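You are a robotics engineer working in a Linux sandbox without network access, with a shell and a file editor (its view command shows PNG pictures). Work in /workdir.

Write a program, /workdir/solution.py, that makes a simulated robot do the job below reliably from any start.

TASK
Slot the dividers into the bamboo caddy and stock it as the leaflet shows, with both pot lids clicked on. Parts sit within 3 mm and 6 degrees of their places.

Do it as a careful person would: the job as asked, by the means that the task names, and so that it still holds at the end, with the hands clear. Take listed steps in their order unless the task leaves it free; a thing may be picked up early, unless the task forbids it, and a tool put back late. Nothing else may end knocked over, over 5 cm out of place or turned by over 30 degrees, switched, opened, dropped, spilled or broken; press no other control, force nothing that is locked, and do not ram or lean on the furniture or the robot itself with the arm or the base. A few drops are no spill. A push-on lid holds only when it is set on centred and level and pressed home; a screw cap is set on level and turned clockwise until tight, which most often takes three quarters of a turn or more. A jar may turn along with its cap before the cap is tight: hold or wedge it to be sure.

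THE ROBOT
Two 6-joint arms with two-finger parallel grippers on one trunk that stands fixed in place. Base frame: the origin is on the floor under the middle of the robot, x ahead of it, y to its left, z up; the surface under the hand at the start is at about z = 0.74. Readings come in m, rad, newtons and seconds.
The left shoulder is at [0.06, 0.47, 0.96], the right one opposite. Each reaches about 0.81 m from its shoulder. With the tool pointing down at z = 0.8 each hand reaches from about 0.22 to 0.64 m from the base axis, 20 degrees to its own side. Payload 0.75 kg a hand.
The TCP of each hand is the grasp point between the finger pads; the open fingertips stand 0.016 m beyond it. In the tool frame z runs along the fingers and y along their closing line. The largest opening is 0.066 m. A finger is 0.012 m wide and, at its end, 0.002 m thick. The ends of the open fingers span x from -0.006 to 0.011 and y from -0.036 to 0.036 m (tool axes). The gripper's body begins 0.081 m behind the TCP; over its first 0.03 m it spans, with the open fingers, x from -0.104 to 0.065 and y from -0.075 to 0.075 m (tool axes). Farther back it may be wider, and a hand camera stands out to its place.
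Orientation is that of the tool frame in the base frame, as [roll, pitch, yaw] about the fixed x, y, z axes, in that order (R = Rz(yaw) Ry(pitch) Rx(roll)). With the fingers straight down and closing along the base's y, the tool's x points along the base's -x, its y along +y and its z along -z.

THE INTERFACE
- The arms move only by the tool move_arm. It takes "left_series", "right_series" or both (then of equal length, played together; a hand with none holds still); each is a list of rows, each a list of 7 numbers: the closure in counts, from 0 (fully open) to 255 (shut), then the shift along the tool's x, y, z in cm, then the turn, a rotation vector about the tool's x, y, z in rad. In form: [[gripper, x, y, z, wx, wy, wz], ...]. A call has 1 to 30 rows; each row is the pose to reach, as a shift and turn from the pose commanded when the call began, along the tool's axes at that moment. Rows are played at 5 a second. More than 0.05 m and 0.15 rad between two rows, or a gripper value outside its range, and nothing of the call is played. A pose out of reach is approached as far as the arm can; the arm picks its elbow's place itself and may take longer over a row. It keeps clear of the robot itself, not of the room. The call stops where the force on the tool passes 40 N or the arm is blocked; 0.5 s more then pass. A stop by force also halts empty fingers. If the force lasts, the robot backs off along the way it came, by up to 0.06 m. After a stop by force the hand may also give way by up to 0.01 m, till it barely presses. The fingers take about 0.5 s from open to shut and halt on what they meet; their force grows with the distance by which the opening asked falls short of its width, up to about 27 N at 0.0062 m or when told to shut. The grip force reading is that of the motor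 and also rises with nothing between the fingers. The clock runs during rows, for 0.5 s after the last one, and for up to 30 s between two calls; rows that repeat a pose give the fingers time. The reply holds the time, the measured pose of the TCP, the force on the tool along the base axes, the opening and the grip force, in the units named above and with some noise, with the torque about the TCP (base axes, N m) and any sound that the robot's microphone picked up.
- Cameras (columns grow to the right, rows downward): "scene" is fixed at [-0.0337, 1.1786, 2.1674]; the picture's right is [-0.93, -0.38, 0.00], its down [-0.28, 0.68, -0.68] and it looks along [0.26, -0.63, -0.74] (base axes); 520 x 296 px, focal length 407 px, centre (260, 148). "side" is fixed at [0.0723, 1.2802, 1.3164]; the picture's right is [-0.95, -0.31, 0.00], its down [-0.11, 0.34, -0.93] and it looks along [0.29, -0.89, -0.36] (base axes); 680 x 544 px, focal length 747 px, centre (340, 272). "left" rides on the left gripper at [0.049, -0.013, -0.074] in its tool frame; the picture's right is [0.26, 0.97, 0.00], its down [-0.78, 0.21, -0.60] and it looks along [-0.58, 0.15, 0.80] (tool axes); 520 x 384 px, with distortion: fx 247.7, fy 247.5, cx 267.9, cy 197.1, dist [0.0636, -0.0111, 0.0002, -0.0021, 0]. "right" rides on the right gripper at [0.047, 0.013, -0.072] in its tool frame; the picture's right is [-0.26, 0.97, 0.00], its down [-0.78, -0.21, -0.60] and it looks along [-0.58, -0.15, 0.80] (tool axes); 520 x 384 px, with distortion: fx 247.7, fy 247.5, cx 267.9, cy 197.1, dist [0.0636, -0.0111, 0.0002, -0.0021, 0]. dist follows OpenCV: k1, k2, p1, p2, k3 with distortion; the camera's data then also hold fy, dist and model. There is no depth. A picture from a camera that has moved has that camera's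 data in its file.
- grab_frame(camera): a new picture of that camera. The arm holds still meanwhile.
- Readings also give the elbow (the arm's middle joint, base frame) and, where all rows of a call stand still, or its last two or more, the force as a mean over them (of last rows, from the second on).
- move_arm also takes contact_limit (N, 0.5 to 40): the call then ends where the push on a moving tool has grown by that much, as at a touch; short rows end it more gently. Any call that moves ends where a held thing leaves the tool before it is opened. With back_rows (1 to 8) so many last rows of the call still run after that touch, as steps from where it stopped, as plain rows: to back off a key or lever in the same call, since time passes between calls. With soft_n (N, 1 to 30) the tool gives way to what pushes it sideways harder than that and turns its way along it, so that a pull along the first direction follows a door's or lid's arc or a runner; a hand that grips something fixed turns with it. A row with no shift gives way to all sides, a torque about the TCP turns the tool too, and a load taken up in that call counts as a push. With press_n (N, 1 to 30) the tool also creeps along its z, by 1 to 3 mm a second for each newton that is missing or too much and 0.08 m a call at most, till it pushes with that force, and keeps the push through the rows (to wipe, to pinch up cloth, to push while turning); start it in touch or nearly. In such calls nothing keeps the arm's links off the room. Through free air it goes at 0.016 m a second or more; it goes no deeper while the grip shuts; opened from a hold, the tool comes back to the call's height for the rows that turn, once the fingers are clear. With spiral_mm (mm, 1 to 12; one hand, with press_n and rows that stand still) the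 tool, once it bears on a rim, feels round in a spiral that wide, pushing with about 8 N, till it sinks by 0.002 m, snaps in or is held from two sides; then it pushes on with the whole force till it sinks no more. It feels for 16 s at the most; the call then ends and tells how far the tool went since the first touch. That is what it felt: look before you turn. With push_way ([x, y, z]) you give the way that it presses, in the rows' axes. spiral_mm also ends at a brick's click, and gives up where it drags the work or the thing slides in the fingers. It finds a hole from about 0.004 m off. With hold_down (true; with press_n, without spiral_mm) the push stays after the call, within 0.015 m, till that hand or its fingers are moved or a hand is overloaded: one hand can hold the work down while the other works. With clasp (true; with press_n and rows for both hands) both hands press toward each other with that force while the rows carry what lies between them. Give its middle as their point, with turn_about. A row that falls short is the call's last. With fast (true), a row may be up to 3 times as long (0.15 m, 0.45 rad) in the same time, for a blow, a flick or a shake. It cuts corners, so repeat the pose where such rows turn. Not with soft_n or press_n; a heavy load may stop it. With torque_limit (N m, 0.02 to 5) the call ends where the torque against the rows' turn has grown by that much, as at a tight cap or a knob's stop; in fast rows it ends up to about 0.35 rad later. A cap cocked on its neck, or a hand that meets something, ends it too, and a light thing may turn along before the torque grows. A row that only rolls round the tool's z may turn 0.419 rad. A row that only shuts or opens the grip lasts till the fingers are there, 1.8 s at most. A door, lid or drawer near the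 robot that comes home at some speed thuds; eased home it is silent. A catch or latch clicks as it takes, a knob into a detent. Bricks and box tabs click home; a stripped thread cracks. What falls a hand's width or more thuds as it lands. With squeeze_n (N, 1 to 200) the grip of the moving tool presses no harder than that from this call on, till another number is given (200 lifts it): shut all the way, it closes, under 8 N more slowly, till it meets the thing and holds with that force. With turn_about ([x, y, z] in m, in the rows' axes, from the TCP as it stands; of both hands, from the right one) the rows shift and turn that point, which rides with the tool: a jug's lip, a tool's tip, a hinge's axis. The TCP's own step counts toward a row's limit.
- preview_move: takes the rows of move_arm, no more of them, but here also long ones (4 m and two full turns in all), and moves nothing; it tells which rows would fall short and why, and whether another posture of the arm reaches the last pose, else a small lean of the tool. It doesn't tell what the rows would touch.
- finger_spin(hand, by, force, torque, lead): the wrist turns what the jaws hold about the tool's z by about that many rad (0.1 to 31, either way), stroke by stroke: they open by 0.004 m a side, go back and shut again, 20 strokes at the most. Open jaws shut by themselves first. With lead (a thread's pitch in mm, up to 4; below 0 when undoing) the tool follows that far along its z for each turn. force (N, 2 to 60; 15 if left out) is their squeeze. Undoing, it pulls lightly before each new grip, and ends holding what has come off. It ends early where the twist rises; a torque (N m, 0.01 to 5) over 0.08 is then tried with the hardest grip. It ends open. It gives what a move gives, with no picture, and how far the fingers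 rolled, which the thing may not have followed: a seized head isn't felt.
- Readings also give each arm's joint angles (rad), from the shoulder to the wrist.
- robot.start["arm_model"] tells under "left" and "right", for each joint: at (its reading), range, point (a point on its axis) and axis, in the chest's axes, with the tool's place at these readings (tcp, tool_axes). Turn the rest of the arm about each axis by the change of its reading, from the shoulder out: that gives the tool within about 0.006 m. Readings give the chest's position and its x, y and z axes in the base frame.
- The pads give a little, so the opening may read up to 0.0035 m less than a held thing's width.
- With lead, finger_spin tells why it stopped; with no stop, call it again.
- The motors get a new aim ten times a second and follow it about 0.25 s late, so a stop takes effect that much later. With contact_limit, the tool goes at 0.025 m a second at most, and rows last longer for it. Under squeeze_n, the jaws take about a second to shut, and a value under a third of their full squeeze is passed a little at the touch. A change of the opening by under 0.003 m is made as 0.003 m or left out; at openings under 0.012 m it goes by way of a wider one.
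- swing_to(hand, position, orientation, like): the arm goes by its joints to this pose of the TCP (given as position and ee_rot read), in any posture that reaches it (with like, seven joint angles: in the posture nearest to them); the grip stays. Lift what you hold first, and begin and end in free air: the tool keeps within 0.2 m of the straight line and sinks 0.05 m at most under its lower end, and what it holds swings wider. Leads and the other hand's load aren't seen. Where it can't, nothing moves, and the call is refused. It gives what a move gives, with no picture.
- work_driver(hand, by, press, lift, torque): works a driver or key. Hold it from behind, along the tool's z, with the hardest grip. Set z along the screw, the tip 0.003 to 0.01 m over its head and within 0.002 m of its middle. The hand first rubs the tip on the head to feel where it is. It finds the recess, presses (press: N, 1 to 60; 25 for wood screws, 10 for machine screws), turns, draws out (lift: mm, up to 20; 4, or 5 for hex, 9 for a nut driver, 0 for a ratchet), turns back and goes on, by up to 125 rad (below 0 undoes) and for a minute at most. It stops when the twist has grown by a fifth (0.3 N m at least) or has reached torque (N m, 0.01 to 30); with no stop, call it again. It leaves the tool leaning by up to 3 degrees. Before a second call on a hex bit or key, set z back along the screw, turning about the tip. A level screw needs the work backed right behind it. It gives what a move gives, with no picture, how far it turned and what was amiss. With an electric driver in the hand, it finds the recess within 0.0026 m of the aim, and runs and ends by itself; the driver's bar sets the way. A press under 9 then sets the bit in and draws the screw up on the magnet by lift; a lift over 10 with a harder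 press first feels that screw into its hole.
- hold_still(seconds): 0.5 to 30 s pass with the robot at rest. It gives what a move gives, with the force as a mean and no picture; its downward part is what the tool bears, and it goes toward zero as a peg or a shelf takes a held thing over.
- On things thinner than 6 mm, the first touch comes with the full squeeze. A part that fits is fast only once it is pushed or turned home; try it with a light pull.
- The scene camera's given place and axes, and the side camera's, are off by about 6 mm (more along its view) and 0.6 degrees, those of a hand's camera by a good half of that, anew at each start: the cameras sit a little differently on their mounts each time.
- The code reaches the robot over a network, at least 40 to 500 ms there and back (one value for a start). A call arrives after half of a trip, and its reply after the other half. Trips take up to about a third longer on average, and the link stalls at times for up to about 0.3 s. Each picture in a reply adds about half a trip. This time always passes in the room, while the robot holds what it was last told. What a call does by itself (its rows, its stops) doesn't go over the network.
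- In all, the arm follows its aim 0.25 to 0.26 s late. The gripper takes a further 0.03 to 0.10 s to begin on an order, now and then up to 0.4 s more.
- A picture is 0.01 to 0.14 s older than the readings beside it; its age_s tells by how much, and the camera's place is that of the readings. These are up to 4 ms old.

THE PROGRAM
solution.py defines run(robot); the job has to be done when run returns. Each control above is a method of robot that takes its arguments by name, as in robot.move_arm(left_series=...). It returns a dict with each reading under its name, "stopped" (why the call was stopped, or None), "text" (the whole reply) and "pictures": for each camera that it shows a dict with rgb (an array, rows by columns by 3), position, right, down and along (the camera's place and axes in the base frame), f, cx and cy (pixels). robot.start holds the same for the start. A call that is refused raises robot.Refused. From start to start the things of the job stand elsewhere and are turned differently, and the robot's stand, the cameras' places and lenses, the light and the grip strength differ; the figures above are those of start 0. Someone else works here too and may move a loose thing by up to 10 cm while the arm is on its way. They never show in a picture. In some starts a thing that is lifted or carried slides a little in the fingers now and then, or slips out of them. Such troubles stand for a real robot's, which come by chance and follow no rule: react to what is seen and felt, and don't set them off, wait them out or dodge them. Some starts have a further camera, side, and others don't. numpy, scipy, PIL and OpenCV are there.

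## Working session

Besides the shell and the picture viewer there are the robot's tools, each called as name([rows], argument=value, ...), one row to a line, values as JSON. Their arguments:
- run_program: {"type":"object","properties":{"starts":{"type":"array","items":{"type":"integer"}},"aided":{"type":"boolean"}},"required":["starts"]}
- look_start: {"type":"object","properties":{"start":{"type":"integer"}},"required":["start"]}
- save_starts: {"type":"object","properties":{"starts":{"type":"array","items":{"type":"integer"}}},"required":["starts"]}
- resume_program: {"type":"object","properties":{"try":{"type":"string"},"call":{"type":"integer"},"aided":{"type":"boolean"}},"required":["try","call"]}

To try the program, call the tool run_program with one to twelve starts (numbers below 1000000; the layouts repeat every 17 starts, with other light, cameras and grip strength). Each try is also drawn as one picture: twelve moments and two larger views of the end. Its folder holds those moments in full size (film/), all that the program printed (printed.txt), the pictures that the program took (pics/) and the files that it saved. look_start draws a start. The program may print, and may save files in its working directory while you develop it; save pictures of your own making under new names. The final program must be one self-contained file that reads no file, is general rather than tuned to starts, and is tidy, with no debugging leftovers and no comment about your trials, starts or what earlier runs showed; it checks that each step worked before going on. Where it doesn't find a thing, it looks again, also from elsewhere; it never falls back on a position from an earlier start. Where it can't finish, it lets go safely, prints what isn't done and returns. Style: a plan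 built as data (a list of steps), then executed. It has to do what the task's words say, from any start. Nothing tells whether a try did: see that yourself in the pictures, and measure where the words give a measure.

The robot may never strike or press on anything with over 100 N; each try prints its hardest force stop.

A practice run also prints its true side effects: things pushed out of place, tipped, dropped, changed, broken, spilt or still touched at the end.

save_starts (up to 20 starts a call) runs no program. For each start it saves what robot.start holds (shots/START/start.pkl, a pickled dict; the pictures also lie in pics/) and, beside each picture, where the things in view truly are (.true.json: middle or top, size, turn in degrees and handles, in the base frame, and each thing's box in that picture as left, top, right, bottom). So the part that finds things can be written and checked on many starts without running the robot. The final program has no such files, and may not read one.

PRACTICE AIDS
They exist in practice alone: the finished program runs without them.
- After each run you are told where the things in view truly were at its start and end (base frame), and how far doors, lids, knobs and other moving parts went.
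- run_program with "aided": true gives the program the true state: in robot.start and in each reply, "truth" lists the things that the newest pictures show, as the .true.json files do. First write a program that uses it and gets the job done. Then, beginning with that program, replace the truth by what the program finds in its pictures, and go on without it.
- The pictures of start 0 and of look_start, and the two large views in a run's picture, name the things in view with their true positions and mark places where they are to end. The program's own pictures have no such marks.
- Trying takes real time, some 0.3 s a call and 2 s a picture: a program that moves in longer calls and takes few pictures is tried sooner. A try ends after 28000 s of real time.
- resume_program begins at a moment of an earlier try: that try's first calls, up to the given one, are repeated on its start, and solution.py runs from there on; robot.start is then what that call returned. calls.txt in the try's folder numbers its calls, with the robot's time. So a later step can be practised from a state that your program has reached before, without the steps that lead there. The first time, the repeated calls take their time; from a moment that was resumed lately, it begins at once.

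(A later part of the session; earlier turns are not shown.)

```bash
cd /workdir && cat src/d_search.py src/e_arm.py
```

```text
# ---------------------------------------------------------- finding things

ON_TABLE = spread(4, 0.2, 0.05, 4)
IN_REST = np.array([2 * MM, 0.4 * MM, 0.2 * MM, 2 * DEG, 0.1 * DEG, 0.3 * DEG])
YAW_PERIOD = {"box": 90, "divider": 180, "rest": 180, "caddy": 180}


def coverage(world, view, height):
    """How well a picture shows each cell of the level grid at a height."""
    camera = world.camera(view)
    clear = view.framed.copy()
    for blind in (view.hand, world.platform):
        clear &= ~view.outline(blind.shape, inverse(camera) @ world.pose(blind, view), margin=4)
    away = np.dstack([GRID_X, GRID_Y, np.full(GRID_X.shape, height)]) - camera[:3, 3]
    return view.from_above(clear, camera, height) * (away @ camera[:3, Z] > 0.03) * np.minimum(0.25 / length(away), 1) ** 3


def colour_layers(world, colour, views, heights):
    """For each cell of the level grid at each height, how far the pictures agree that it has the colour."""
    layers = np.zeros((2,) + GRID_X.shape + (len(heights),), np.float32)
    for view in views:
        likeness = view.likeness(colour)
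        for level, height in enumerate(TABLE_Z + heights):
            weight = coverage(world, view, height)
            layers[..., level] += (view.from_above(likeness, world.camera(view), height) - 0.4) * weight, weight
    return layers[0] / (layers[1] + 0.03)


def rim_scores(world, shape, views):
    """For each cell of the level grid, how clearly the pictures show a pot's round rim about it."""
    height, lines, weights = TABLE_Z + shape.height, 0, 0.03
    for view in views:
        laid = view.from_above(tones(view.rgb)[..., 0], world.camera(view), height, fine=3)
        slope = cv2.Scharr(laid, -1, 1, 0) + 1j * cv2.Scharr(laid, -1, 0, 1)
        line = (slope ** 2 / (np.abs(slope) ** 2 + 1)).reshape(len(GRID_X), 3, -1, 3).mean((1, 3))
        weight = coverage(world, view, height)
        lines, weights = lines + line * weight, weights + weight
    steps = np.arange(-7, 8) * GRID
    spoke = steps + 1j * steps[:, None]
    ring = np.exp(-0.5 * ((np.abs(spoke) - shape.high[X] + MM) / (2 * MM)) ** 2)
    ring = ring / ring.sum() * np.exp(2j * np.angle(spoke))
    return sum(cv2.filter2D(part(lines / weights), -1, part(ring)) for part in (np.real, np.imag))


def stencil(world, thing, heights, yaw):
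    """Weights that count a thing's cross sections for it and the band round them against it."""
    parts = world.riders(thing) if thing.kind == "rest" else []
    cells = int(max(part.shape.radius for part in parts + [thing]) / GRID) + 6
    steps = np.arange(-cells, cells + 1) * GRID
    points = np.stack(np.meshgrid(steps, steps, heights), -1) @ about(Z, yaw)[:3, :3]
    gap = np.min([thing.shape.distance(points)] + [p.shape.distance(place(inverse(p.base), points)) for p in parts], 0)
    if thing.kind == "caddy":
        gap = (np.abs(points[..., :2]) - thing.shape.high[:2]).max(-1)
    inside, band = np.clip(0.5 - gap / GRID, 0, 1), (gap > 4 * MM) & (gap < 16 * MM)
    return (inside / inside.sum() - band / band.sum()).astype(np.float32)


def shape_scores(world, thing, views):
    """For each cell of the level grid, how well a thing's colour fills its shape there, and at which yaw."""
    top = 0.042 if thing.kind == "rest" and world.riders(thing) else min(thing.shape.height, 0.09)
    heights = top * np.array([0.2, 0.45, 0.7, 0.92])
    layers = colour_layers(world, thing.colour, views, heights)
    yaws = np.arange(0, YAW_PERIOD.get(thing.kind, 1), 4 if thing.shape.radius > 0.05 else 10) * DEG
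    if thing.kind == "leaflet":
        yaws = np.arange(-130, -50, 5) * DEG
    scores = []
    for yaw in yaws:
        weights = stencil(world, thing, heights, yaw)
        rim = len(weights) // 2
        scores.append(cv2.matchTemplate(np.pad(layers, ((rim, rim), (rim, rim), (0, 0))), weights, cv2.TM_CCORR))
    return np.max(scores, 0), yaws[np.argmax(scores, 0)]


def candidates(world, thing, views, around=None, reach=np.inf):
    """Free poses on the table at which the pictures may show a thing, the best first."""
    if thing.colour == "black":
        scores, yaws = rim_scores(world, thing.shape, views), np.zeros(GRID_X.shape)
    else:
        scores, yaws = shape_scores(world, thing, views)
    cells = np.dstack([GRID_X, GRID_Y, np.full(GRID_X.shape, TABLE_Z)])
    free = (length(cells[..., :2] - (0 if around is None else around[:2])) < reach) & (GRID_X > 0.17)
    for other in world.found():
        if other.carrier is None:
            free &= (np.abs(place(inverse(world.pose(other)), cells)[..., :2]) > other.shape.high[:2] + 0.008).any(-1)
    for _ in range(4):
        cell = np.unravel_index((scores * free).argmax(), scores.shape)
        if scores[cell] * free[cell] < 0.08:
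            return
        yield on_table(GRID_X[cell], GRID_Y[cell], yaws[cell])
        free &= length(cells - cells[cell]) > 0.025


def clearest(world, things, views):
    """The pictures that show some things, those first that show most of them from nearest."""
    def worth(view):
        share = np.mean([world.shows(view, thing, thing.shape.points[::3])[1].mean() for thing in things])
        return share / length(world.camera(view)[:3, 3] - world.pose(things[0])[:3, 3])
    worths = np.array([worth(view) for view in views])
    return [views[i] for i in np.argsort(-worths) if worths[i] > 0.25]


def identify(world, thing, views, around=None, reach=np.inf):
    """Find a thing, with whatever it carries: the first candidate whose edges the pictures bear out."""
    thing.base, thing.carrier = None, None
    before = world.state.copy(), world.cov.copy()
    for pose in candidates(world, thing, views, around, reach):
        world.put(thing, pose, ON_TABLE)
        group = [thing] + world.riders(thing)
        supports = [np.mean(list(world.measure(view, group).values()) or [0]) for view in clearest(world, group, views)[:5]]
        if len(supports) >= 2 and np.median(supports) > 0.5:
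            return True
        thing.base = None
        world.state, world.cov = (part.copy() for part in before)
    return False


def calibrate(world, caddy, views):
    """Learn both arms' errors from pictures of the caddy; the second pass starts from the first one's result."""
    fresh = world.cov.copy()
    for doubt in (spread(15, 0.3, 0.05, 4), spread(8, 0.3, 0.05, 2)):
        world.cov = fresh.copy()
        world.put(caddy, world.pose(caddy), doubt)
        supports = {side: [0] for side in SIDES}
        for view in clearest(world, [caddy], views):
            supports[view.side].append(world.measure(view, [caddy]).get(caddy, 0))
    return all(np.sum(np.array(own) > 0.6) >= 3 for own in supports.values())


def surface_tones(world, thing, points, normals, views):
    """The tones that each picture shows at points on a thing's surface, and how well it sees them."""
    seen, weights = [], []
    for view in views:
        pixels, visible = world.shows(view, thing, points)
        away = (inverse(world.pose(thing, view)) @ world.camera(view))[:3, 3] - points
        seen.append(tones(view.sample(view.rgb, pixels[None])[0]))
        weights.append(visible * np.maximum((unit(away) * normals).sum(1) - 0.15, 0) / length(away))
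    return np.array(seen), np.array(weights)


def plate_ahead(world, caddy, views):
    """Evidence that the caddy's dark plate, not plain bamboo, is on its -y side; below zero for +y."""
    x, side, z = combinations(np.arange(-30, 31, 6), (-1, 1), (20, 24, 30, 34))
    points = np.column_stack([x, 58.5 * side, z]) * MM
    seen, weights = surface_tones(world, caddy, points, np.outer(side, (0, 1, 0)), views)
    plate_like = np.clip((0.3 - seen[..., 2] - seen[..., 1] / 2) / 0.25, -1, 1)
    return (weights * plate_like * -side).sum() / len(points)


def print_azimuth(world, thing, views):
    """Where the print is on a bottle or pot, as an angle round its own axis; None if no picture shows it."""
    angles = np.arange(180) * 2 * DEG
    half, heights = (60 * DEG, (26, 34, 46, 54)) if thing.kind == "bottle" else (42 * DEG, (42, 44, 46, 30, 33, 36))
    angle, z = combinations(angles, np.array(heights) * MM)
    normals = np.column_stack([np.cos(angle), np.sin(angle), 0 * z])
    seen, weights = surface_tones(world, thing, normals * thing.shape.high[X] + np.outer(z, (0, 0, 1)), normals, views)
    seen, weights = seen.reshape(len(views), 180, -1, 3), weights.reshape(len(views), 180, -1) ** 4
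    if thing.kind == "bottle":
        body, label = tones(np.array([COLOURS[thing.colour], COLOURS["white"]]))[:, 1:]
        inked = np.clip((seen[..., 1:] - body) @ (label - body) / length(label - body) ** 2, 0, 1)
        inked, weights = (inked * weights).sum((0, 2)), weights.sum((0, 2))
    else:
        darker = seen[..., 3:, 0].mean(-1) - seen[..., :3, 0].mean(-1)
        inked = np.clip(darker / 0.12 if thing.colour == "white" else -darker / 0.25, -0.5, 1.5)
        inked, weights = (inked * weights.min(-1)).sum(0), weights.min(-1).sum(0)
    vote = (inked - 0.5 * weights) / (weights + 0.3)
    scores = (np.abs(wrap(angles[:, None] - angles)) <= half) @ vote
    return angles[scores.argmax()] if scores.max() > 3 else None

# -------------------------------------------------------------------- arms

STIFFNESS = np.array([43, 265, 227, 10.4, 37.5, 10.4])  # N m for each rad
DROOP = np.array([0, 0.35, 0.36, 0, 0, 0]) * DEG
FRICTION = np.array([0.15, 0.2, 0.44, 0.2, 0.25, 0.2]) * DEG
LOAD_FRICTION = np.array([0, 2.15, 0, 0, 0, 0]) * DEG   # for each metre of reach
SMALLEST_MOVE = np.array([0.015, 0.02, 0.03, 0.15, 0.15, 0.15]) * DEG
WRIST_JERK = 0.6 * DEG
FULL_OPENING = 66 * MM


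class Trouble(Exception):
    """Something went wrong that calls for another look and another try."""


def jacobian(side, joints, point):
    """How a point of the tool shifts with each joint."""
    spots = forward(side, joints + 1e-4 * np.eye(7, 6)) @ np.append(point, 1)
    return (spots[:6, :3] - spots[6, :3]).T / 1e-4


def densified(side, path, shift, turn):
    """A path of joint angles after its first point, in steps that move the tool so far at most."""
    rows = []
    for start, end in zip(path, path[1:]):
        tools = forward(side, np.linspace(start, end, 9))
        steps = step_of(inverse(tools[:-1]) @ tools[1:])
        count = 8 * max(length(steps[:, :3]).max() / shift, length(steps[:, 3:]).max() / turn)
        rows += list(np.linspace(start, end, int(count) + 2)[1:])
    return np.array(rows)


class Arm:
    """One arm. It aims past its joints' droop and friction, and learns both as it moves."""

    def __init__(self, robot, side, world):
        self.robot, self.side, self.world = robot, side, world
        self.counts, self.way, self.learnt, self.mount = 0, np.zeros(6), np.zeros((2, 6)), None
        self.read(robot.start)
        self.aim, self.anchored = self.joints - self.lag(self.joints, self.way), False

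    def read(self, reply):
        pose = frame(reply[f"{self.side}_position"], Rotation.from_euler("xyz", reply[f"{self.side}_ee_rot"]).as_rotvec())
        self.joints = self.world.joints[self.side] = backward(self.side, pose)
        self.opening = reply[f"{self.side}_gripper_width"]

    def anchor(self):
        """Rows count from the last aim; in free air this makes sure of what that aim is."""
        tool = forward(self.side, self.aim)
        self.read(self.robot.swing_to(hand=self.side, position=tool[:3, 3].tolist(),
                                      orientation=Rotation.from_matrix(tool[:3, :3]).as_euler("xyz").tolist(),
                                      like=np.insert(self.aim, 2, 0).tolist()))
        self.anchored = True

    def lag(self, joints, way):
        """How far the joints rest from their aim, having last turned one way or the other."""
        loaded = LOAD_FRICTION * length((forward(self.side, joints)[:3, 3] - shoulder_of(self.side))[:2])
        return DROOP + loaded - way * (FRICTION + loaded) + np.where(way > 0, *self.learnt)

    def play(self, aims, **options):
        """Send aims for the joints as rows, and wait for the arm to rest. Gives the text of the replies."""
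        aims = [*densified(self.side, [self.aim, *aims], 0.046, 0.14), aims[-1], aims[-1]]
        text = ""
        while aims:
            part, aims = aims[:20], aims[20:]
            rows = step_of(inverse(forward(self.side, self.aim)) @ forward(self.side, np.array(part))) * np.repeat([100, 1], 3)
            reply = self.robot.move_arm(**{f"{self.side}_series": [[self.counts, *row] for row in rows.tolist()]}, **options)
            self.read(reply)
            self.aim, text = part[-1], text + reply["text"]
            if reply["stopped"]:
                self.way = np.zeros(6)
                self.aim, self.anchored = self.joints - self.lag(self.joints, self.way), False
                raise Trouble(f"the {self.side} arm was stopped: {reply['stopped']}")
        return text

    def follow(self, path, pace, learn=True):
        """Move the joints through a path, by about pace metres a row; a joint with no way to go is left alone."""
        aims, reached, aim, run = [], self.joints, self.aim, np.zeros(6)
        for joints in densified(self.side, [self.joints, *path], pace, 3 * pace):
            moving = np.abs(joints - reached) > SMALLEST_MOVE
            way = np.where(moving, np.sign(joints - reached), self.way)
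            run = run * (way == self.way) + moving * np.abs(joints - reached)
            aim = np.where(moving, joints - self.lag(joints, way), aim)
            self.way, reached = way, np.where(moving, joints, reached)
            aims.append(aim)
        self.play(aims)
        miss = np.clip(self.joints - reached, -DEG, DEG) * (run > 0) * np.where(run > 2 * WRIST_JERK, 0.8, 0.5)
        self.learnt += learn * miss * [self.way > 0, self.way < 0]

    def steer(self, tool, point):
        """Joints that put a point of the tool where a pose has it, sparing the jerky wrist small turns."""
        joints = self.world.joints_for(self.side, tool)
        joints[3:] = np.where(np.abs(joints - self.joints) < WRIST_JERK, self.joints, joints)[3:]
        for _ in range(3):
            miss = (tool - self.world.tool(self.side, joints))[:3] @ np.append(point, 1)
            joints[:3] += np.linalg.solve(jacobian(self.side, joints, point)[:, :3], miss).clip(-0.05, 0.05)
        return joints

    def reach(self, tool, point=np.zeros(3), pace=6 * MM, learn=True):
        """Go straight to a pose. Gives how far the point has ended from its place."""
        here = self.world.tool(self.side)
        step = step_of(inverse(here) @ tool)
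        on_the_way = np.linspace(0, 1, int(length(step[:3]) / 0.02) + 2)[1:-1]
        path = [self.world.joints_for(self.side, here @ nudge(share * step)) for share in on_the_way]
        self.follow(path + [self.steer(tool, point)], pace, learn)
        return (self.world.tool(self.side) - tool)[:3] @ np.append(point, 1)

    def press(self, force, point):
        """Let a point of the tool, which rests on something, push down and ease off again. Gives what was heard."""
        start, slopes = self.aim, jacobian(self.side, self.joints, point)
        pushing = start + slopes.T @ (0, 0, -force) / STIFFNESS
        return self.play([*np.linspace(start, pushing, 9)[1:], pushing, pushing])

    def set_fingers(self, opening, squeeze=200):
        self.counts = int(round(255 * np.clip(1 - opening / FULL_OPENING, 0, 1)))
        self.play([self.aim] * 3, squeeze_n=squeeze)

    def find_mount(self):
        """Where the readings have the camera on the hand."""
        self.read(self.robot.hold_still(seconds=1))
        picture = self.robot.grab_frame(camera=self.side)["pictures"][self.side]
        self.mount = inverse(forward(self.side, self.joints)) @ camera_pose(picture)

    def picture(self):
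        return View(self.side, self.robot.grab_frame(camera=self.side)["pictures"][self.side], self.mount, self.opening)
```

```bash
cd /workdir && cat src/f_planning.py src/g_job.py
```

```text
# ---------------------------------------------------------------- planning

@dataclass(frozen=True)
class Grip:
    """How a kind of thing is held; lengths are in mm."""
    width: float
    squeeze: float   # N
    headings: int    # how many ways round the fingers can take it
    depths: tuple    # of the fingertips under the thing's top, the best first
    offsets: tuple = (0,)


GRIPS = {"divider": Grip(5, 200, 2, (13, 10), (-24, 24)), "bottle": Grip(23, 15, 24, (16.5,)),
         "box": Grip(40, 7, 4, (13, 10, 7.5), (0, -9, 9)), "pot": Grip(40, 12, 24, (14, 10)), "lid": Grip(16, 200, 24, (13.5,))}
TILTS = np.array([0, 12, 22, 30, 37, 44, 50, 56]) * DEG
FINGERTIP = np.array([(-6, 0, 16), (9, 0, 16)]) * MM
RISE = 0.1
ROOMY = 0.04
DETOUR = 4
PICK_PLAY, RELEASE_PLAY = 10 * MM, 4 * MM


def hand_points(opening):
    points = fingers(round(opening / MM)).skin(4 * MM)
    points = points[(points[:, Z] > -0.02) | (np.arange(len(points)) % 4 == 0)]
    return np.concatenate([points, HAND_BODY.skin(16 * MM)])


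def clearance(world, poses, points, ignore=()):
    """For each pose of some points, how far they keep from the table and the things, up to ROOMY."""
    spots = place(poses, points)
    gaps = np.minimum(spots[..., Z].min(-1) - TABLE_Z, ROOMY)
    owners, spots = np.repeat(np.arange(len(poses)), len(points)), spots.reshape(-1, 3)
    for thing in world.found() + [world.platform]:
        if thing not in ignore and thing.carrier not in SIDES:
            pose = world.pose(thing)
            corners = place(pose, thing.shape.corners)
            near = np.flatnonzero(spots[:, Z] < corners[:, Z].max() + ROOMY)
            for axis in (X, Y):
                own = spots[near, axis]
                near = near[(own > corners[:, axis].min() - ROOMY) & (own < corners[:, axis].max() + ROOMY)]
            np.minimum.at(gaps, owners[near], thing.shape.distance(place(inverse(pose), spots[near])))
    return gaps


def strain(joints):
    """What a posture costs: more with a nearly straight elbow or wrist, endless beyond the joints' range."""
    straight = np.maximum((60, 32) - joints[..., [2, 4]] / DEG, 0) / 17
    return np.where(((joints > JOINT_LOW) & (joints < JOINT_HIGH)).all(-1), (straight ** 2).sum(-1), np.inf)


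def grasps(thing):
    """Tool poses in a thing's frame, by heading and manner, and what each manner costs. The fingers close level."""
    grip = GRIPS[thing.kind]
    heading, tilt, spin, depth, offset = combinations(np.arange(grip.headings) * 2 * np.pi / grip.headings, TILTS,
                                                      (0, np.pi), np.array(grip.depths) * MM, np.array(grip.offsets) * MM)
    turn = tool_turn(0, tilt, spin)
    over_tip = -place(turn, FINGERTIP)[..., Z].min(-1)
    holds = (about(Z, heading) @ along(X, offset - (over_tip - depth / 2) * np.tan(tilt))
             @ along(Z, thing.shape.height - depth + over_tip) @ turn)
    cost = (tilt / (35 * DEG)) ** 2 + (depth.max() - depth) / (5 * MM) + np.abs(offset) / (30 * MM)
    return holds.reshape(grip.headings, -1, 4, 4), cost.reshape(grip.headings, -1)


def squared_up(thing, hold):
    """A tool pose in a thing's frame, as it is once the pads have centred the thing and lie flat on it."""
    closing = unit(hold[:3, Y] * (1, 1, 0))
    closing = closing if thing.kind in ROUND else np.round(closing)
    spot = hold[:3, 3]
    return frame(spot - closing * (closing @ spot), np.cross(hold[:3, Y], closing)) @ frame(-spot) @ hold


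def effort(world, side, tools, opening, thing):
    """What it costs a hand to come straight down to each of some poses, and its joints there."""
    joints = world.joints_for(side, tools)
    above = world.joints_for(side, along(Z, RISE) @ tools)
    cost = (strain(joints) + strain(above)) / 2
    cost[np.abs(above - joints).max(-1) > 1] = np.inf
    possible = np.isfinite(cost)
    gap = clearance(world, tools[possible], hand_points(opening), [thing] + world.riders(thing)) / MM
    cost[possible] += np.where(gap > 0, (np.maximum(7 - gap, 0) / 3.5) ** 2 + (20 - np.minimum(gap, 20)) / 40, np.inf)
    return cost, joints


@dataclass
class Transfer:
    """One pick and place: the thing ends at its target, turned about its own axis by turn."""
    cost: float
    side: str = None
    grasp: np.ndarray = None
    turn: float = 0.0
    stopover: tuple = None   # carrier and pose in it, where the thing can't go straight to its place


def transfers(world, thing, source, target):
    """The best way from one pose to another, for each turn at the target that the thing's symmetry allows."""
    grip, (holds, awkward) = GRIPS[thing.kind], grasps(thing)
    best = [Transfer(np.inf)] * grip.headings
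    for side in SIDES:
        taking, start = effort(world, side, source @ holds, grip.width * MM + PICK_PLAY, thing)
        if not np.isfinite(taking).any():
            continue
        leaving, end = effort(world, side, target @ holds, grip.width * MM + RELEASE_PLAY, thing)
        for k in range(grip.headings):
            lean = lean_of(forward(side, (start + np.roll(end, -k, 0)) / 2) @ inverse(holds))
            cost = awkward + taking + np.roll(leaving, -k, 0) + np.where(lean < 25 * DEG, (lean / (20 * DEG)) ** 2, np.inf)
            pick = np.unravel_index(cost.argmin(), cost.shape)
            if cost[pick] < best[k].cost:
                best[k] = Transfer(cost[pick], side, holds[pick], k * 2 * np.pi / grip.headings)
    return best


def stopovers(world, thing):
    """Free places to put a thing down on its way, as carrier and pose in it: slots of the rests, or the table."""
    if thing.kind == "divider":
        slots = [(rest, frame((0, y * MM, REST_FLOOR * MM))) for rest in world.found() if rest.kind == "rest"
                 for y in ((0,) if rest.shape is LONG_REST else (-REST_PITCH, 0, REST_PITCH))]
        return [(rest, slot) for rest, slot in slots if (rest is not thing.carrier)
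                and all(length((other.base - slot)[:3, 3]) > 0.02 for other in world.riders(rest))]
    x, y = combinations(np.arange(0.26, 0.6, 0.01), np.arange(-0.45, 0.45, 0.01))
    spots = np.column_stack([x, y, np.full(len(x), TABLE_Z + 8 * MM)])
    room = np.min([other.shape.distance(place(inverse(world.pose(other)), spots))
                   for other in world.found() if other is not thing], 0)
    far = np.hypot(x - SHOULDER[X], np.abs(y) + SHOULDER[Y]) - 2 * np.minimum(room, 0.06) + (room < 0.034)
    places = []
    while len(places) < 8 and far.min() < 1:
        best = far.argmin()
        places.append(best)
        far += length(spots - spots[best]) < 0.05
    return [(None, on_table(x[i], y[i], yaw * DEG)) for i in places for yaw in ((0, 30, 60) if thing.kind == "box" else (0,))]


def plan_transfer(world, thing, target, facing):
    """The first pick and place of the best way to a target; facing is the cost of ending turned."""
    source = world.pose(thing)
    direct = transfers(world, thing, source, target)
    turned = facing * (np.arange(len(direct)) > 0)
    costs = np.array([way.cost for way in direct]) + turned
    best, least = direct[costs.argmin()], costs.min()
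    for carrier, spot in stopovers(world, thing) if least > DETOUR + 1 else ():
        pose = spot if carrier is None else world.pose(carrier) @ spot
        onward = np.array([way.cost for way in transfers(world, thing, pose, target)])
        for k, way in enumerate(transfers(world, thing, source, pose) if DETOUR + onward.min() < least else ()):
            cost = DETOUR + way.cost + (np.roll(onward, k) + turned).min()
            if cost < least:
                best, least, way.stopover = way, cost, (carrier, spot)
    if not np.isfinite(least):
        raise Trouble(f"no hand can bring the {thing.name} to its place")
    return best


def raised(world, side, joints, points, height):
    """Joints on the way straight up till the points are above a height; the wrist draws in where it has to."""
    tool = world.tool(side, joints)
    rise = max(0, height - place(tool, points)[:, Z].min())
    tools = along(Z, np.linspace(0, rise, 2 + int(rise / 0.02))) @ tool
    wrists = tools[:, :3, 3] - HAND * tools[:, :3, Z] - shoulder_of(side)
    limit = np.sqrt(max(0.592, length(wrists[0]) + 5 * MM) ** 2 - wrists[:, Z] ** 2)
    tools[:, :2, 3] -= unit(wrists[:, :2]) * np.maximum(length(wrists[:, :2]) - limit, 0)[:, None]
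    return world.joints_for(side, tools)[1:] if rise else joints[None]


def route(world, side, goal, points):
    """A path of joint angles that goes up, across and down, high enough to clear everything."""
    start, best = world.joints[side], (-np.inf, None)
    far = length(np.diff(world.tool(side, np.array([start, goal]))[:, :3, 3], axis=0)[0]) + 0.1 * length(goal - start)
    for height in (0, 0.82, 0.86, 0.89, 0.92, 0.96, 1.0)[2 * int(far > 0.12):]:
        up, down = (raised(world, side, end, points, height) for end in (start, goal))
        across = world.tool(side, np.linspace(up[-1], down[-1], 4 + int(far / 0.015)))
        gap = clearance(world, across, points).min()
        best = max(best, (gap, [*up, *down[::-1], goal]), key=lambda option: option[0])
        if gap > min(0.03, 0.008 + 0.1 * far):
            break
    return best[1]


def viewpoint(world, arm, points, target, distance, azimuth, pitch, lowest=0.0):
    """Joints from which an arm's camera sees a point past its fingers, about from a given way; or None."""
    heading, tilt, spin, farther = combinations(np.arange(12) * 30 * DEG, np.array([0, 15, 30, 45]) * DEG,
                                                np.arange(24) * 15 * DEG, (1, 1.15, 1.3, 1.5))
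    tools = tool_turn(heading, tilt, spin)
    cameras = tools @ arm.mount
    rays = cameras[:, :3, :3] @ unit(np.array([0, -0.35, 1]))
    tools[:, :3, 3] = target - distance * farther[:, None] * rays - cameras[:, :3, 3]
    joints = world.joints_for(arm.side, tools)
    wanted = np.array([np.sin(pitch) * np.cos(azimuth), np.sin(pitch) * np.sin(azimuth), -np.cos(pitch)])
    cost = (length(rays - wanted) + 0.7 * farther + 0.3 * tilt + 0.05 * np.abs(joints - arm.joints).max(1)
            + 0.02 * strain(joints))
    cost[(tools[:, X, 3] < 0.17) | (length((tools[:, :3, 3] - shoulder_of(arm.side))[:, :2]) < 0.17)] = np.inf
    for batch in np.array_split(np.argsort(cost)[:1200], 12):
        spots = place(tools[batch], points)
        good = (np.isfinite(cost[batch]) & (spots[..., Z].min(1) > lowest)
                & (clearance(world, tools[batch], points) > 0.02))
        if not any(thing.kind == "leaflet" for thing in world.found()):
            good &= (spots[..., X] - 0.6 * (spots[..., Z] - TABLE_Z)).max(1) < 0.55
        if good.any():
            return joints[batch[good.argmax()]]
    return None

# ----------------------------------------------------------------- the job

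@dataclass(frozen=True)
class Step:
    """Put a part (any one whose name begins so) at x, y, z in mm and a yaw in degrees on its base."""
    part: str
    base: str
    place: tuple

    @property
    def seat(self):
        return frame(np.array(self.place[:3]) * MM, (0, 0, self.place[3] * DEG))


def cell(column, row):
    """A compartment, counted from the left as seen from the plate."""
    return (column - 2.5) * PITCH, {"front": -0.5, "back": 0.5}[row] * PITCH, FLOOR, 0


PLAN = [
    Step("long divider", "caddy", (0, 0, FLOOR, 0)),
    Step("short divider", "caddy", (-PITCH, 0, FLOOR, 90)),
    Step("short divider", "caddy", (0, 0, FLOOR, 90)),
    Step("short divider", "caddy", (PITCH, 0, FLOOR, 90)),
    Step("shampoo", "caddy", cell(1, "back")),
    Step("conditioner", "caddy", cell(2, "back")),
    Step("shower gel", "caddy", cell(3, "back")),
    Step("lotion", "caddy", cell(4, "back")),
    Step("shower cap box", "caddy", cell(2, "front")),
    Step("bath cube box", "caddy", cell(3, "front")),
    Step("swab pot", "caddy", cell(1, "front")),
    Step("pad pot", "caddy", cell(4, "front")),
    Step("lid", "swab pot", (0, 0, 58 - PLUG, 0)),
    Step("lid", "pad pot", (0, 0, 58 - PLUG, 0)),
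]
TRIES = 6
IN_HAND = np.array([1.2 * MM, 0.3 * MM, 1.2 * MM, 0.6 * DEG, 2 * DEG, 0.3 * DEG])


class Job:
    def __init__(self, robot):
        self.world = World(make_things())
        self.named = {thing.name: thing for thing in self.world.things}
        self.arms = {side: Arm(robot, side, self.world) for side in SIDES}
        self.caddy, self.busy, self.views = self.named["caddy"], None, []

    # -- moving and looking

    def held(self, arm):
        return next((thing for thing in self.world.things if thing.carrier == arm.side), None)

    def points(self, arm):
        """The hand and what it holds, in the tool's frame."""
        points, thing = [hand_points(arm.opening)], self.held(arm)
        if thing:
            points.append(place(self.world.local(thing), thing.shape.skin(8 * MM)))
        return np.concatenate(points)

    def travel(self, arm, joints):
        arm.follow(route(self.world, arm.side, joints, self.points(arm)), 0.02 if self.held(arm) else 0.04)
        if not arm.anchored:
            arm.anchor()

    def park(self, arm):
        self.travel(arm, backward(arm.side, frame((0.27, 0.5 * SIDES[arm.side], 1.05)) @ tool_turn(0, 0)))

    def use(self, side):
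        """The arm of a side, once the other one is out of its way."""
        if self.busy not in (None, side):
            self.park(self.arms[self.busy])
        self.busy = side
        return self.arms[side]

    def look(self, arm):
        """Take a picture and measure what it shows. Gives the share of edges found for each thing."""
        self.views.append(arm.picture())
        return self.world.measure(self.views[-1], [thing for thing in self.world.found() if thing.kind != "leaflet"])

    def face(self, side, target, distance, swing, pitch, lowest=0.0):
        """Aim a camera at a point, swung aside from the way the arm reaches to it. Gives the arm, if it can."""
        arm, away = self.arms[side], target - shoulder_of(side)
        joints = viewpoint(self.world, arm, hand_points(FULL_OPENING), target, distance,
                           np.arctan2(away[Y], away[X]) + swing, pitch, lowest)
        if joints is None:
            return None
        self.use(side)
        self.travel(arm, joints)
        if arm.counts:
            arm.set_fingers(FULL_OPENING)
        return arm

    def pictures(self, side, shots, lowest):
        """Pictures for a list of (target, distance, swing, pitch)."""
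        views = [arm.picture() for shot in shots if (arm := self.face(side, *shot, lowest))]
        self.views += views
        return views

    def sweep(self, side, swing):
        """Pictures of one half of the table, from well above everything."""
        spots = [np.array([x, y * SIDES[side], 0.76]) for y in (0.42, 0.12) for x in (0.32, 0.58)]
        return self.pictures(side, [(spot, 0.38, turn, 25 * DEG) for turn, order in ((swing, 1), (-swing, -1))
                                    for spot in spots[::order]], 0.92)

    def survey(self):
        """Calibrate both arms and find everything."""
        world = self.world
        for arm in self.arms.values():
            arm.aim = backward(arm.side, along(Z, 0.03) @ forward(arm.side, arm.joints))
            arm.anchor()
            self.park(arm)
            arm.find_mount()
        for side in SIDES:
            world.find_fingers(self.sweep(side, 50 * DEG))
        leaflet = self.named["leaflet"]
        world.put(leaflet, next(candidates(world, leaflet, self.views)), ON_TABLE)
        world.put(self.caddy, next(candidates(world, self.caddy, self.views)), ON_TABLE)
        middle = world.pose(self.caddy)[:3, 3] + (0, 0, 0.02)
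        for side in list(SIDES)[::-1]:
            self.pictures(side, [(middle, 0.22, swing * DEG, 30 * DEG) for swing in (-120, -45, 45, 120)], 0.87)
        if not calibrate(world, self.caddy, self.views):
            raise Trouble("the caddy isn't seen")
        if plate_ahead(world, self.caddy, self.views) < 0:
            world.turn(self.caddy, np.pi)
        for thing in world.things:
            if thing.kind == "divider":
                world.loosen(thing, IN_REST)
        loose = [thing for thing in world.things if thing.base is None]
        for thing in sorted(loose, key=lambda thing: thing.kind in ("rest", "lid")):
            if not identify(world, thing, self.views):
                print("missing", thing.name)

    # -- picking and placing

    def pick(self, arm, thing, grasp):
        world, grip = self.world, GRIPS[thing.kind]

        def over(height):
            return along(Z, height) @ world.pose(thing) @ grasp

        self.travel(arm, world.joints_for(arm.side, over(0.07)))
        arm.set_fingers(grip.width * MM + PICK_PLAY + 6 * MM)
        self.look(arm)
        arm.reach(over(0.026))
        world.loosen(thing, spread(1, 0, 0, 0.5))
        if self.look(arm).get(thing, 0) < SEEN:
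            raise Trouble(f"the {thing.name} isn't where it was")
        arm.set_fingers(grip.width * MM + PICK_PLAY)
        for height in (0.018, 0.005, 0):
            arm.reach(over(height), pace=4 * MM)
        arm.set_fingers(0, grip.squeeze)
        if not -4.5 * MM < arm.opening - grip.width * MM < 2.5 * MM:
            raise Trouble(f"the fingers missed the {thing.name}")
        hold = inverse(world.pose(thing)) @ world.tool(arm.side)
        world.put(thing, world.tool(arm.side) @ inverse(squared_up(thing, hold)), IN_HAND, arm.side, hold)
        arm.reach(along(Z, 0.025) @ world.tool(arm.side), learn=False)
        if self.look(arm).get(thing, 0) < SEEN:
            raise Trouble(f"the {thing.name} isn't seen in the hand")

    def place(self, arm, thing, base, seat):
        world = self.world

        def goal():
            return seat if base is None else world.pose(base) @ seat

        def over(height):
            return along(Z, height) @ goal() @ inverse(world.local(thing))

        def lower(height, **options):
            return arm.reach(over(height), world.local(thing)[:3, 3], 4 * MM, **options)

        entry = PLUG * MM if thing.kind == "lid" else 0 if base is None else base.shape.height - seat[Z, 3]
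        self.travel(arm, world.joints_for(arm.side, over(entry + 0.035)))
        world.loosen(thing, IN_HAND / 2, inverse(world.local(thing)))
        self.look(arm)
        lower(entry + 0.014)
        self.look(arm)
        lower(entry + 0.008)
        lower(entry + 0.004)
        self.look(arm)
        lower(entry + 0.002)
        for height in [entry - 0.005] + [h for h in (0.02, 0.008, 0.003) if h < entry - 0.008]:
            miss = lower(height, learn=False)
            if miss[Z] > 3 * MM:
                self.look(arm)
        lower(-2 * MM, learn=False)
        if thing.kind == "lid":
            print(arm.press(25, world.local(thing)[:3, 3]))
            arm.follow([arm.joints], 1, learn=False)
        self.look(arm)
        pose = world.pose(thing)
        arm.set_fingers(GRIPS[thing.kind].width * MM + RELEASE_PLAY)
        world.put(thing, pose, spread(1, 1.5, 1.5, 1.5), base)
        if base:
            world.loosen(self.caddy if base.kind == "pot" else base, spread(0.7, 0, 0, 0.4))
        arm.reach(along(Z, 0.025) @ world.tool(arm.side), learn=False)
        arm.set_fingers(FULL_OPENING)
        self.look(arm)

    def carry_out(self, step):
        world, base = self.world, self.named[step.base]
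        spare = [thing for thing in world.found() if thing.name.startswith(step.part) and thing not in world.riders(self.caddy)]
        thing = spare[0]
        for _ in range(3):
            way = plan_transfer(world, thing, world.pose(base) @ step.seat, 0)
            carrier, seat = way.stopover or (base, step.seat)
            arm = self.use(way.side)
            self.pick(arm, thing, way.grasp)
            self.place(arm, thing, carrier, seat @ about(Z, way.turn))
            if not way.stopover:
                return


def run(robot):
    job = Job(robot)
    job.survey()
    for step in PLAN:
        job.carry_out(step)
    job.park(job.arms[job.busy])
```

```bash
cd /workdir && cat dev/footer.py dev/ex1.py dev/ov.py dev/lib.py dev/p1.py dev/common.py dev/mont.py
```

```text
# ======== dev footer
import pickle,time,traceback,sys,os,builtins
np.set_printoptions(precision=1,suppress=True,linewidth=200)
_log=open('log.txt','w');_S={'n':0,'calls':0,'truth':None,'t':0};_P=[]
def L(*a): builtins.print(*a,file=_log,flush=True)
def print(*a): L('##',*a)
class _R:
    def __init__(s,r): s.r=r;s.start=r.start;s.Refused=r.Refused
    def __getattr__(s,n):
        def f(**k):
            r=getattr(s.r,n)(**k);_S['calls']+=1;_S['t']=r.get('time',_S['t']);_S['last']=r
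            if r.get('truth'): _S['truth']=r['truth']
            x=[l for l in r['text'].split('\n') if not any(l.startswith(p) for p in('time','left_','right_','chest','left ','right '))]
            if x and n!='grab_frame': L('   text:',*x)
            return r
        return f
def _draw(w,v):
    im=np.clip(v.rgb[...,::-1]*130,0,255).astype(np.uint8);im=cv2.resize(im,None,fx=2,fy=2,interpolation=cv2.INTER_CUBIC);poses=w.scene(v);up=w.camera(v)[Z,:3]
    for t in w.found()+[v.hand]:
        e=Edges(v,t,poses,up,np.zeros((6,6)))
        if e.count:
            e.match(np.zeros(6),0)
            for p,g in zip(e.pixel,e.weight.sum(1)): cv2.circle(im,tuple(((p+.5)*2-.5).round().astype(int).tolist()),1,(0,255,0) if g>.34 else (0,0,255),-1)
    return im
def _f(T): s=step_of(T);return np.r_[s[:3]/MM,s[3:]/DEG]
def _wrap(c,n,after=None,before=None):
    o=getattr(c,n)
    def f(s,*a,**k):
        b=before(s,*a,**k) if before else None
        r=o(s,*a,**k)
        if after: after(s,r,b,*a,**k)
        return r
    setattr(c,n,f)
def _snap(w): return w.state.copy(),w.cov.copy(),[(t.base,t.carrier.name if isinstance(t.carrier,Thing) else t.carrier) for t in w.things],dict(w.joints),dict(w.pictured)
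def _look0(j,arm): return _snap(j.world),{t:j.world.pose(t) for t in j.world.found()}
def _look(j,r,b,arm):
    v=j.views[-1];_S['n']+=1;w=j.world;h=j.held(arm);f=_S.get('focus')
    os.makedirs('ov',exist_ok=True)
    vv=copy.copy(v);vv.rgb=v.rgb.astype(np.float16);d=dict(vv.__dict__);d['hand']=arm.opening
    pickle.dump((d,b[0],_snap(w)),open('ov/%03d.pkl'%_S['n'],'wb'))
    L('  look',_S['n'],'call',_S['calls'],' '.join('%s=%d'%(t.name.replace('divider','d').replace(' ',''),100*x) for t,x in r.items() if t is f or t is j.caddy or x<.45),
      *(['| d',_f(inverse(b[1][f])@w.pose(f))] if f in b[1] else []),*(['| in',f.carrier.name,_f(w.local(f)@about(Z,-np.round(yaw_of(w.local(f))/(np.pi/2))*np.pi/2 if f.kind not in ROUND else -yaw_of(w.local(f))))] if f and isinstance(f.carrier,Thing) else []))
_wrap(Job,'look',_look,_look0)
def _reach(a,r,b,tool,*x,**k):
    e=_f(frame(-tool[:3,3])@a.world.tool(a.side)@inverse(tool)@frame(tool[:3,3]))
    L('    reach z=%.1f miss'%((tool[2,3]-TABLE_Z)/MM),r/MM,'rot',e[3:],'w %.1f'%(a.opening/MM),'F',_S['last'][a.side+'_contact_force'])
_wrap(Arm,'reach',_reach)
_wrap(Arm,'set_fingers',lambda a,r,b,o,*x:L('    fingers %.1f -> %.1f'%(o/MM,a.opening/MM),_S['last'][a.side+'_finger_force']))
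def _pick0(j,arm,t,g): _S['focus']=t;L('PICK',t.name,arm.side,'tilt %d'%(lean_of(g@about(X,np.pi))/DEG+.5),'^' if g[2,0]>.01 else 'v',g[:3,3]/MM,'call',_S['calls'],'t',_S['t'])
_wrap(Job,'pick',None,_pick0)
_wrap(Job,'place',None,lambda j,arm,t,b,s:L('PLACE',t.name,b and b.name,s[:3,3]/MM,'held',_f(inverse(j.world.local(t)))[:3],'call',_S['calls']))
_run=run
def run(robot):
    t0=time.time()
    try: _run(_R(robot))
    except Exception: L(traceback.format_exc());builtins.print(traceback.format_exc()[-300:])
    builtins.print('calls',_S['calls'],'clock',_S['t'],'cpu',round(time.process_time()),'wall',round(time.time()-t0))


def run(robot):
    import pickle
    job=Job(robot);out=[];last={}
    class R:
        start=robot.start
        def __getattr__(s,n):
            def f(**k):
                r=getattr(robot,n)(**k)
                if n!='grab_frame': last.update(r)
                return r
            return f
    for side,T in(('left',frame((.45,.08,.9))@tool_turn(-.8,.4,0)),):
        a=job.use(side);a.robot=R();a.aim=backward(a.side,along(Z,.03)@forward(a.side,a.joints));a.anchor();a.find_mount()
        q=backward(side,T);a.follow([q-.05,q],.04);q0=a.aim.copy()
        def note(tag):
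            p=dict(robot.grab_frame(camera=side)['pictures'][side]);p.pop('rgb');out.append((tag,a.aim.copy(),a.joints.copy(),last['left_joint angles'],p))
        for i in range(16): a.play([q0+(i+1)*.1*DEG]);note('stair')
        for amp,n in((1.5,4),):
            for i in range(12):
                d=amp*DEG*np.array([1,0,1,1,1,1])+[0,4*DEG,0,0,0,0];e=q0+np.random.normal(size=6)*.2*DEG
                a.play([e-d,e-d,e-d,*np.linspace(e-d,e,n+1)[1:]]);note('appr')
        for i in range(12):
            e=q0+np.random.normal(size=6)*.2*DEG
            a.play([e+k*(-1)**j*DEG*np.array([.5,2.6,1,1,1,1]) for j,k in enumerate(np.linspace(1,0,8))]);note('dith')
    pickle.dump((out,a.mount),open('log.pkl','wb'))
from lib import *
def restore(w,snap):
    w.state,w.cov=snap[0].copy(),snap[1].copy();T={t.name:t for t in w.things}
    for t,(b,c) in zip(w.things,snap[2]): t.base=b;t.carrier=T.get(c,c)
    w.joints,w.pictured=dict(snap[3]),dict(snap[4]);return T
def getlook(run,n,after=True):
    d,b,a=pickle.load(open(glob.glob(f'/workdir/runs/{run}*/ov/{n:03d}.pkl')[0],'rb'));v=View.__new__(View);v.__dict__.update(d);v.rgb=v.rgb.astype(np.float32)
    v.hand=Thing("fingers","fingers","hand",fingers(round(d['hand']/MM,1)),base=np.eye(4),carrier=v.side)
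    w=World(make_things());T=restore(w,a if after else b);return w,T,v
if __name__=='__main__':
    run=sys.argv[1];k=float(os.environ.get('K',1));ims=[];N=list(map(int,sys.argv[2:]));box=eval(os.environ.get('BOX','0,520,0,384'))
    for n in N:
        w,T,v=getlook(run,n);im=draw(w,v,None,k,130) if not os.environ.get('RAW') else cv2.resize(np.clip(v.rgb[...,::-1]*130,0,255).astype(np.uint8),None,fx=k,fy=k,interpolation=cv2.INTER_CUBIC)
        x0,x1,y0,y1=(int(b*k) for b in box);ims.append(im[y0:y1,x0:x1])
    mont(ims,'/workdir/pics/a.png',min(len(N),max(1,int(1900/ims[0].shape[1]))),N)
import sys,pickle,time,glob,os
sys.path.insert(0,'/workdir/dev')
for _f in sorted(glob.glob('/workdir/src/*.py')): exec(compile(open(_f).read(),_f,'exec'))
from mont import mont
np.set_printoptions(precision=2,suppress=True,linewidth=170)
ALIAS={'caddy':'bamboo caddy','shampoo':'mini shampoo','conditioner':'mini conditioner','shower gel':'mini shower gel','lotion':'mini lotion','pad pot':'cotton pad pot','lid':'pot lid','long rest':'slotted rest','short rest':'slotted rest'}
def tname(t): n=t.name.rstrip(' 123');return ALIAS.get(n,n)
def tpose(k): return frame([*k['centre'][:2],k['foot_top_z'][0]],(0,0,k['yaw']*DEG))
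def nearest(K,t,pose):
    c=[k for k in K if k['name']==tname(t)]
    return min(c,key=lambda k:length(np.array(k['centre'][:2])-pose[:2,3])) if c else None
def load(s,run='008'):
    L,K=pickle.load(open(f'/workdir/runs/{run}_start{s}/log.pkl','rb'));M={l[1]:l[2] for l in L if l[0]=='mount'};V=[]
    for l in L:
        if l[0]=='pic': v=View(l[1],l[3],M[l[1]],.066);v.tag=l[2];V.append(v)
    return V,K
def draw(w,v,things=None,k=1,gain=120):
    im=cv2.resize(np.clip(v.rgb[...,::-1]*gain,0,255).astype(np.uint8),None,fx=k,fy=k,interpolation=cv2.INTER_CUBIC)
    hand=v.hand;back=inverse(w.camera(v))
    poses=w.scene(v)
    for t in things or w.found()+[hand]:
        e=Edges(v,t,poses,back[:3,Z],np.zeros((6,6)))
        if e.count:
            e.match(np.zeros(6),0)
            for p,g in zip(e.pixel,e.weight.sum(1)): cv2.circle(im,tuple(((p+.5)*k-.5).round().astype(int).tolist()),0 if k<3 else 1,(0,255,0) if g>.34 else (0,0,255),-1)
    return im
from lib import *
from common import truth
CELL={'long divider':(0,0,0),'short divider 1':(-51,0,90),'short divider 2':(0,0,90),'short divider 3':(51,0,90),'shampoo':(-76.5,25.5,0),'conditioner':(-25.5,25.5,0),'shower gel':(25.5,25.5,0),'lotion':(76.5,25.5,0),'shower cap box':(-25.5,-25.5,0),'bath cube box':(25.5,-25.5,0),'swab pot':(-76.5,-25.5,0),'pad pot':(76.5,-25.5,0),'lid 1':(-76.5,-25.5,0),'lid 2':(76.5,-25.5,0)}
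def tworld(s):
    K=truth(s);w=World(make_things());T={t.name:t for t in w.things};used=[]
    for t in w.things:
        if t.kind=='rest': continue
        c=[k for k in K if k['name']==tname(t) and id(k) not in used]
        if c: used.append(id(c[0]));w.put(t,tpose(c[0]),ON_TABLE)
        elif t.kind=='leaflet': w.put(t,on_table(w.pose(T['caddy'])[0,3]*.3+.63,0,-np.pi/2),ON_TABLE)
        else: t.base=None;t.carrier=None
    for n,d in(('long rest','long divider'),('short rest','short divider 2')):
        if T[d].base is not None: w.put(T[n],along(Z,-.006)@w.pose(T[d]),ON_TABLE)
    return w,T
if __name__=='__main__':
  for s in map(int,sys.argv[1:]):
    w,T=tworld(s);o=[];t0=time.time()
    for n,(x,y,a) in CELL.items():
        t=T[n];g=w.pose(T['caddy'])@frame((x*MM,y*MM,(53 if t.kind=='lid' else 4)*MM),(0,0,a*DEG))
        if t.base is None: o.append('?');w.put(t,g,ON_TABLE);continue
        for leg in range(3):
            try: b=plan_transfer(w,t,g,8*(t.kind in('bottle','pot')))
            except Trouble: o.append(t.kind[:3]+'-----');break
            o.append('%s%s%d%s:%.1f%s'%(t.kind[:3] if not leg else '>',b.side[0].upper(),lean_of(b.grasp@about(X,np.pi))/DEG+.5,'^' if b.grasp[2,0]>.01 else 'v',b.cost,'T' if b.turn and not b.stopover and t.kind in('bottle','pot') else ''))
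            if not b.stopover: break
            c,p=b.stopover;w.put(t,(p if c is None else w.pose(c)@p)@about(Z,b.turn),ON_TABLE,c)
        w.put(t,g,ON_TABLE,T['caddy'])
    print(s,int(time.time()-t0),*o)
import json,glob,pickle
import numpy as np
def truth(s):
    T={}
    for f in sorted(glob.glob(f'/workdir/shots/{s}/pics/*.true.json')):
        for t in json.load(open(f))['things']:
            T[(t['name'],tuple(t['centre']))]=t
    return [T[k] for k in sorted(T)]
def start(s):
    return pickle.load(open(f'/workdir/shots/{s}/start.pkl','rb'))
import sys,cv2,numpy as np,glob,os
def mont(ims,out,cols=3,labels=None):
    h=max(i.shape[0] for i in ims);w=max(i.shape[1] for i in ims);L=[]
    for k,i in enumerate(ims):
        t=np.zeros((h,w,3),np.uint8);t[:i.shape[0],:i.shape[1]]=i
        if labels: cv2.putText(t,str(labels[k]),(4,14),0,.45,(0,255,255),1)
        L.append(t)
    while len(L)%cols: L.append(L[0]*0)
    cv2.imwrite(out,np.vstack([np.hstack(L[i:i+cols]) for i in range(0,len(L),cols)]))
if __name__=='__main__':
    fs=sys.argv[3:]
    mont([cv2.imread(f) for f in fs],sys.argv[1],int(sys.argv[2]),[os.path.basename(f) for f in fs])
```

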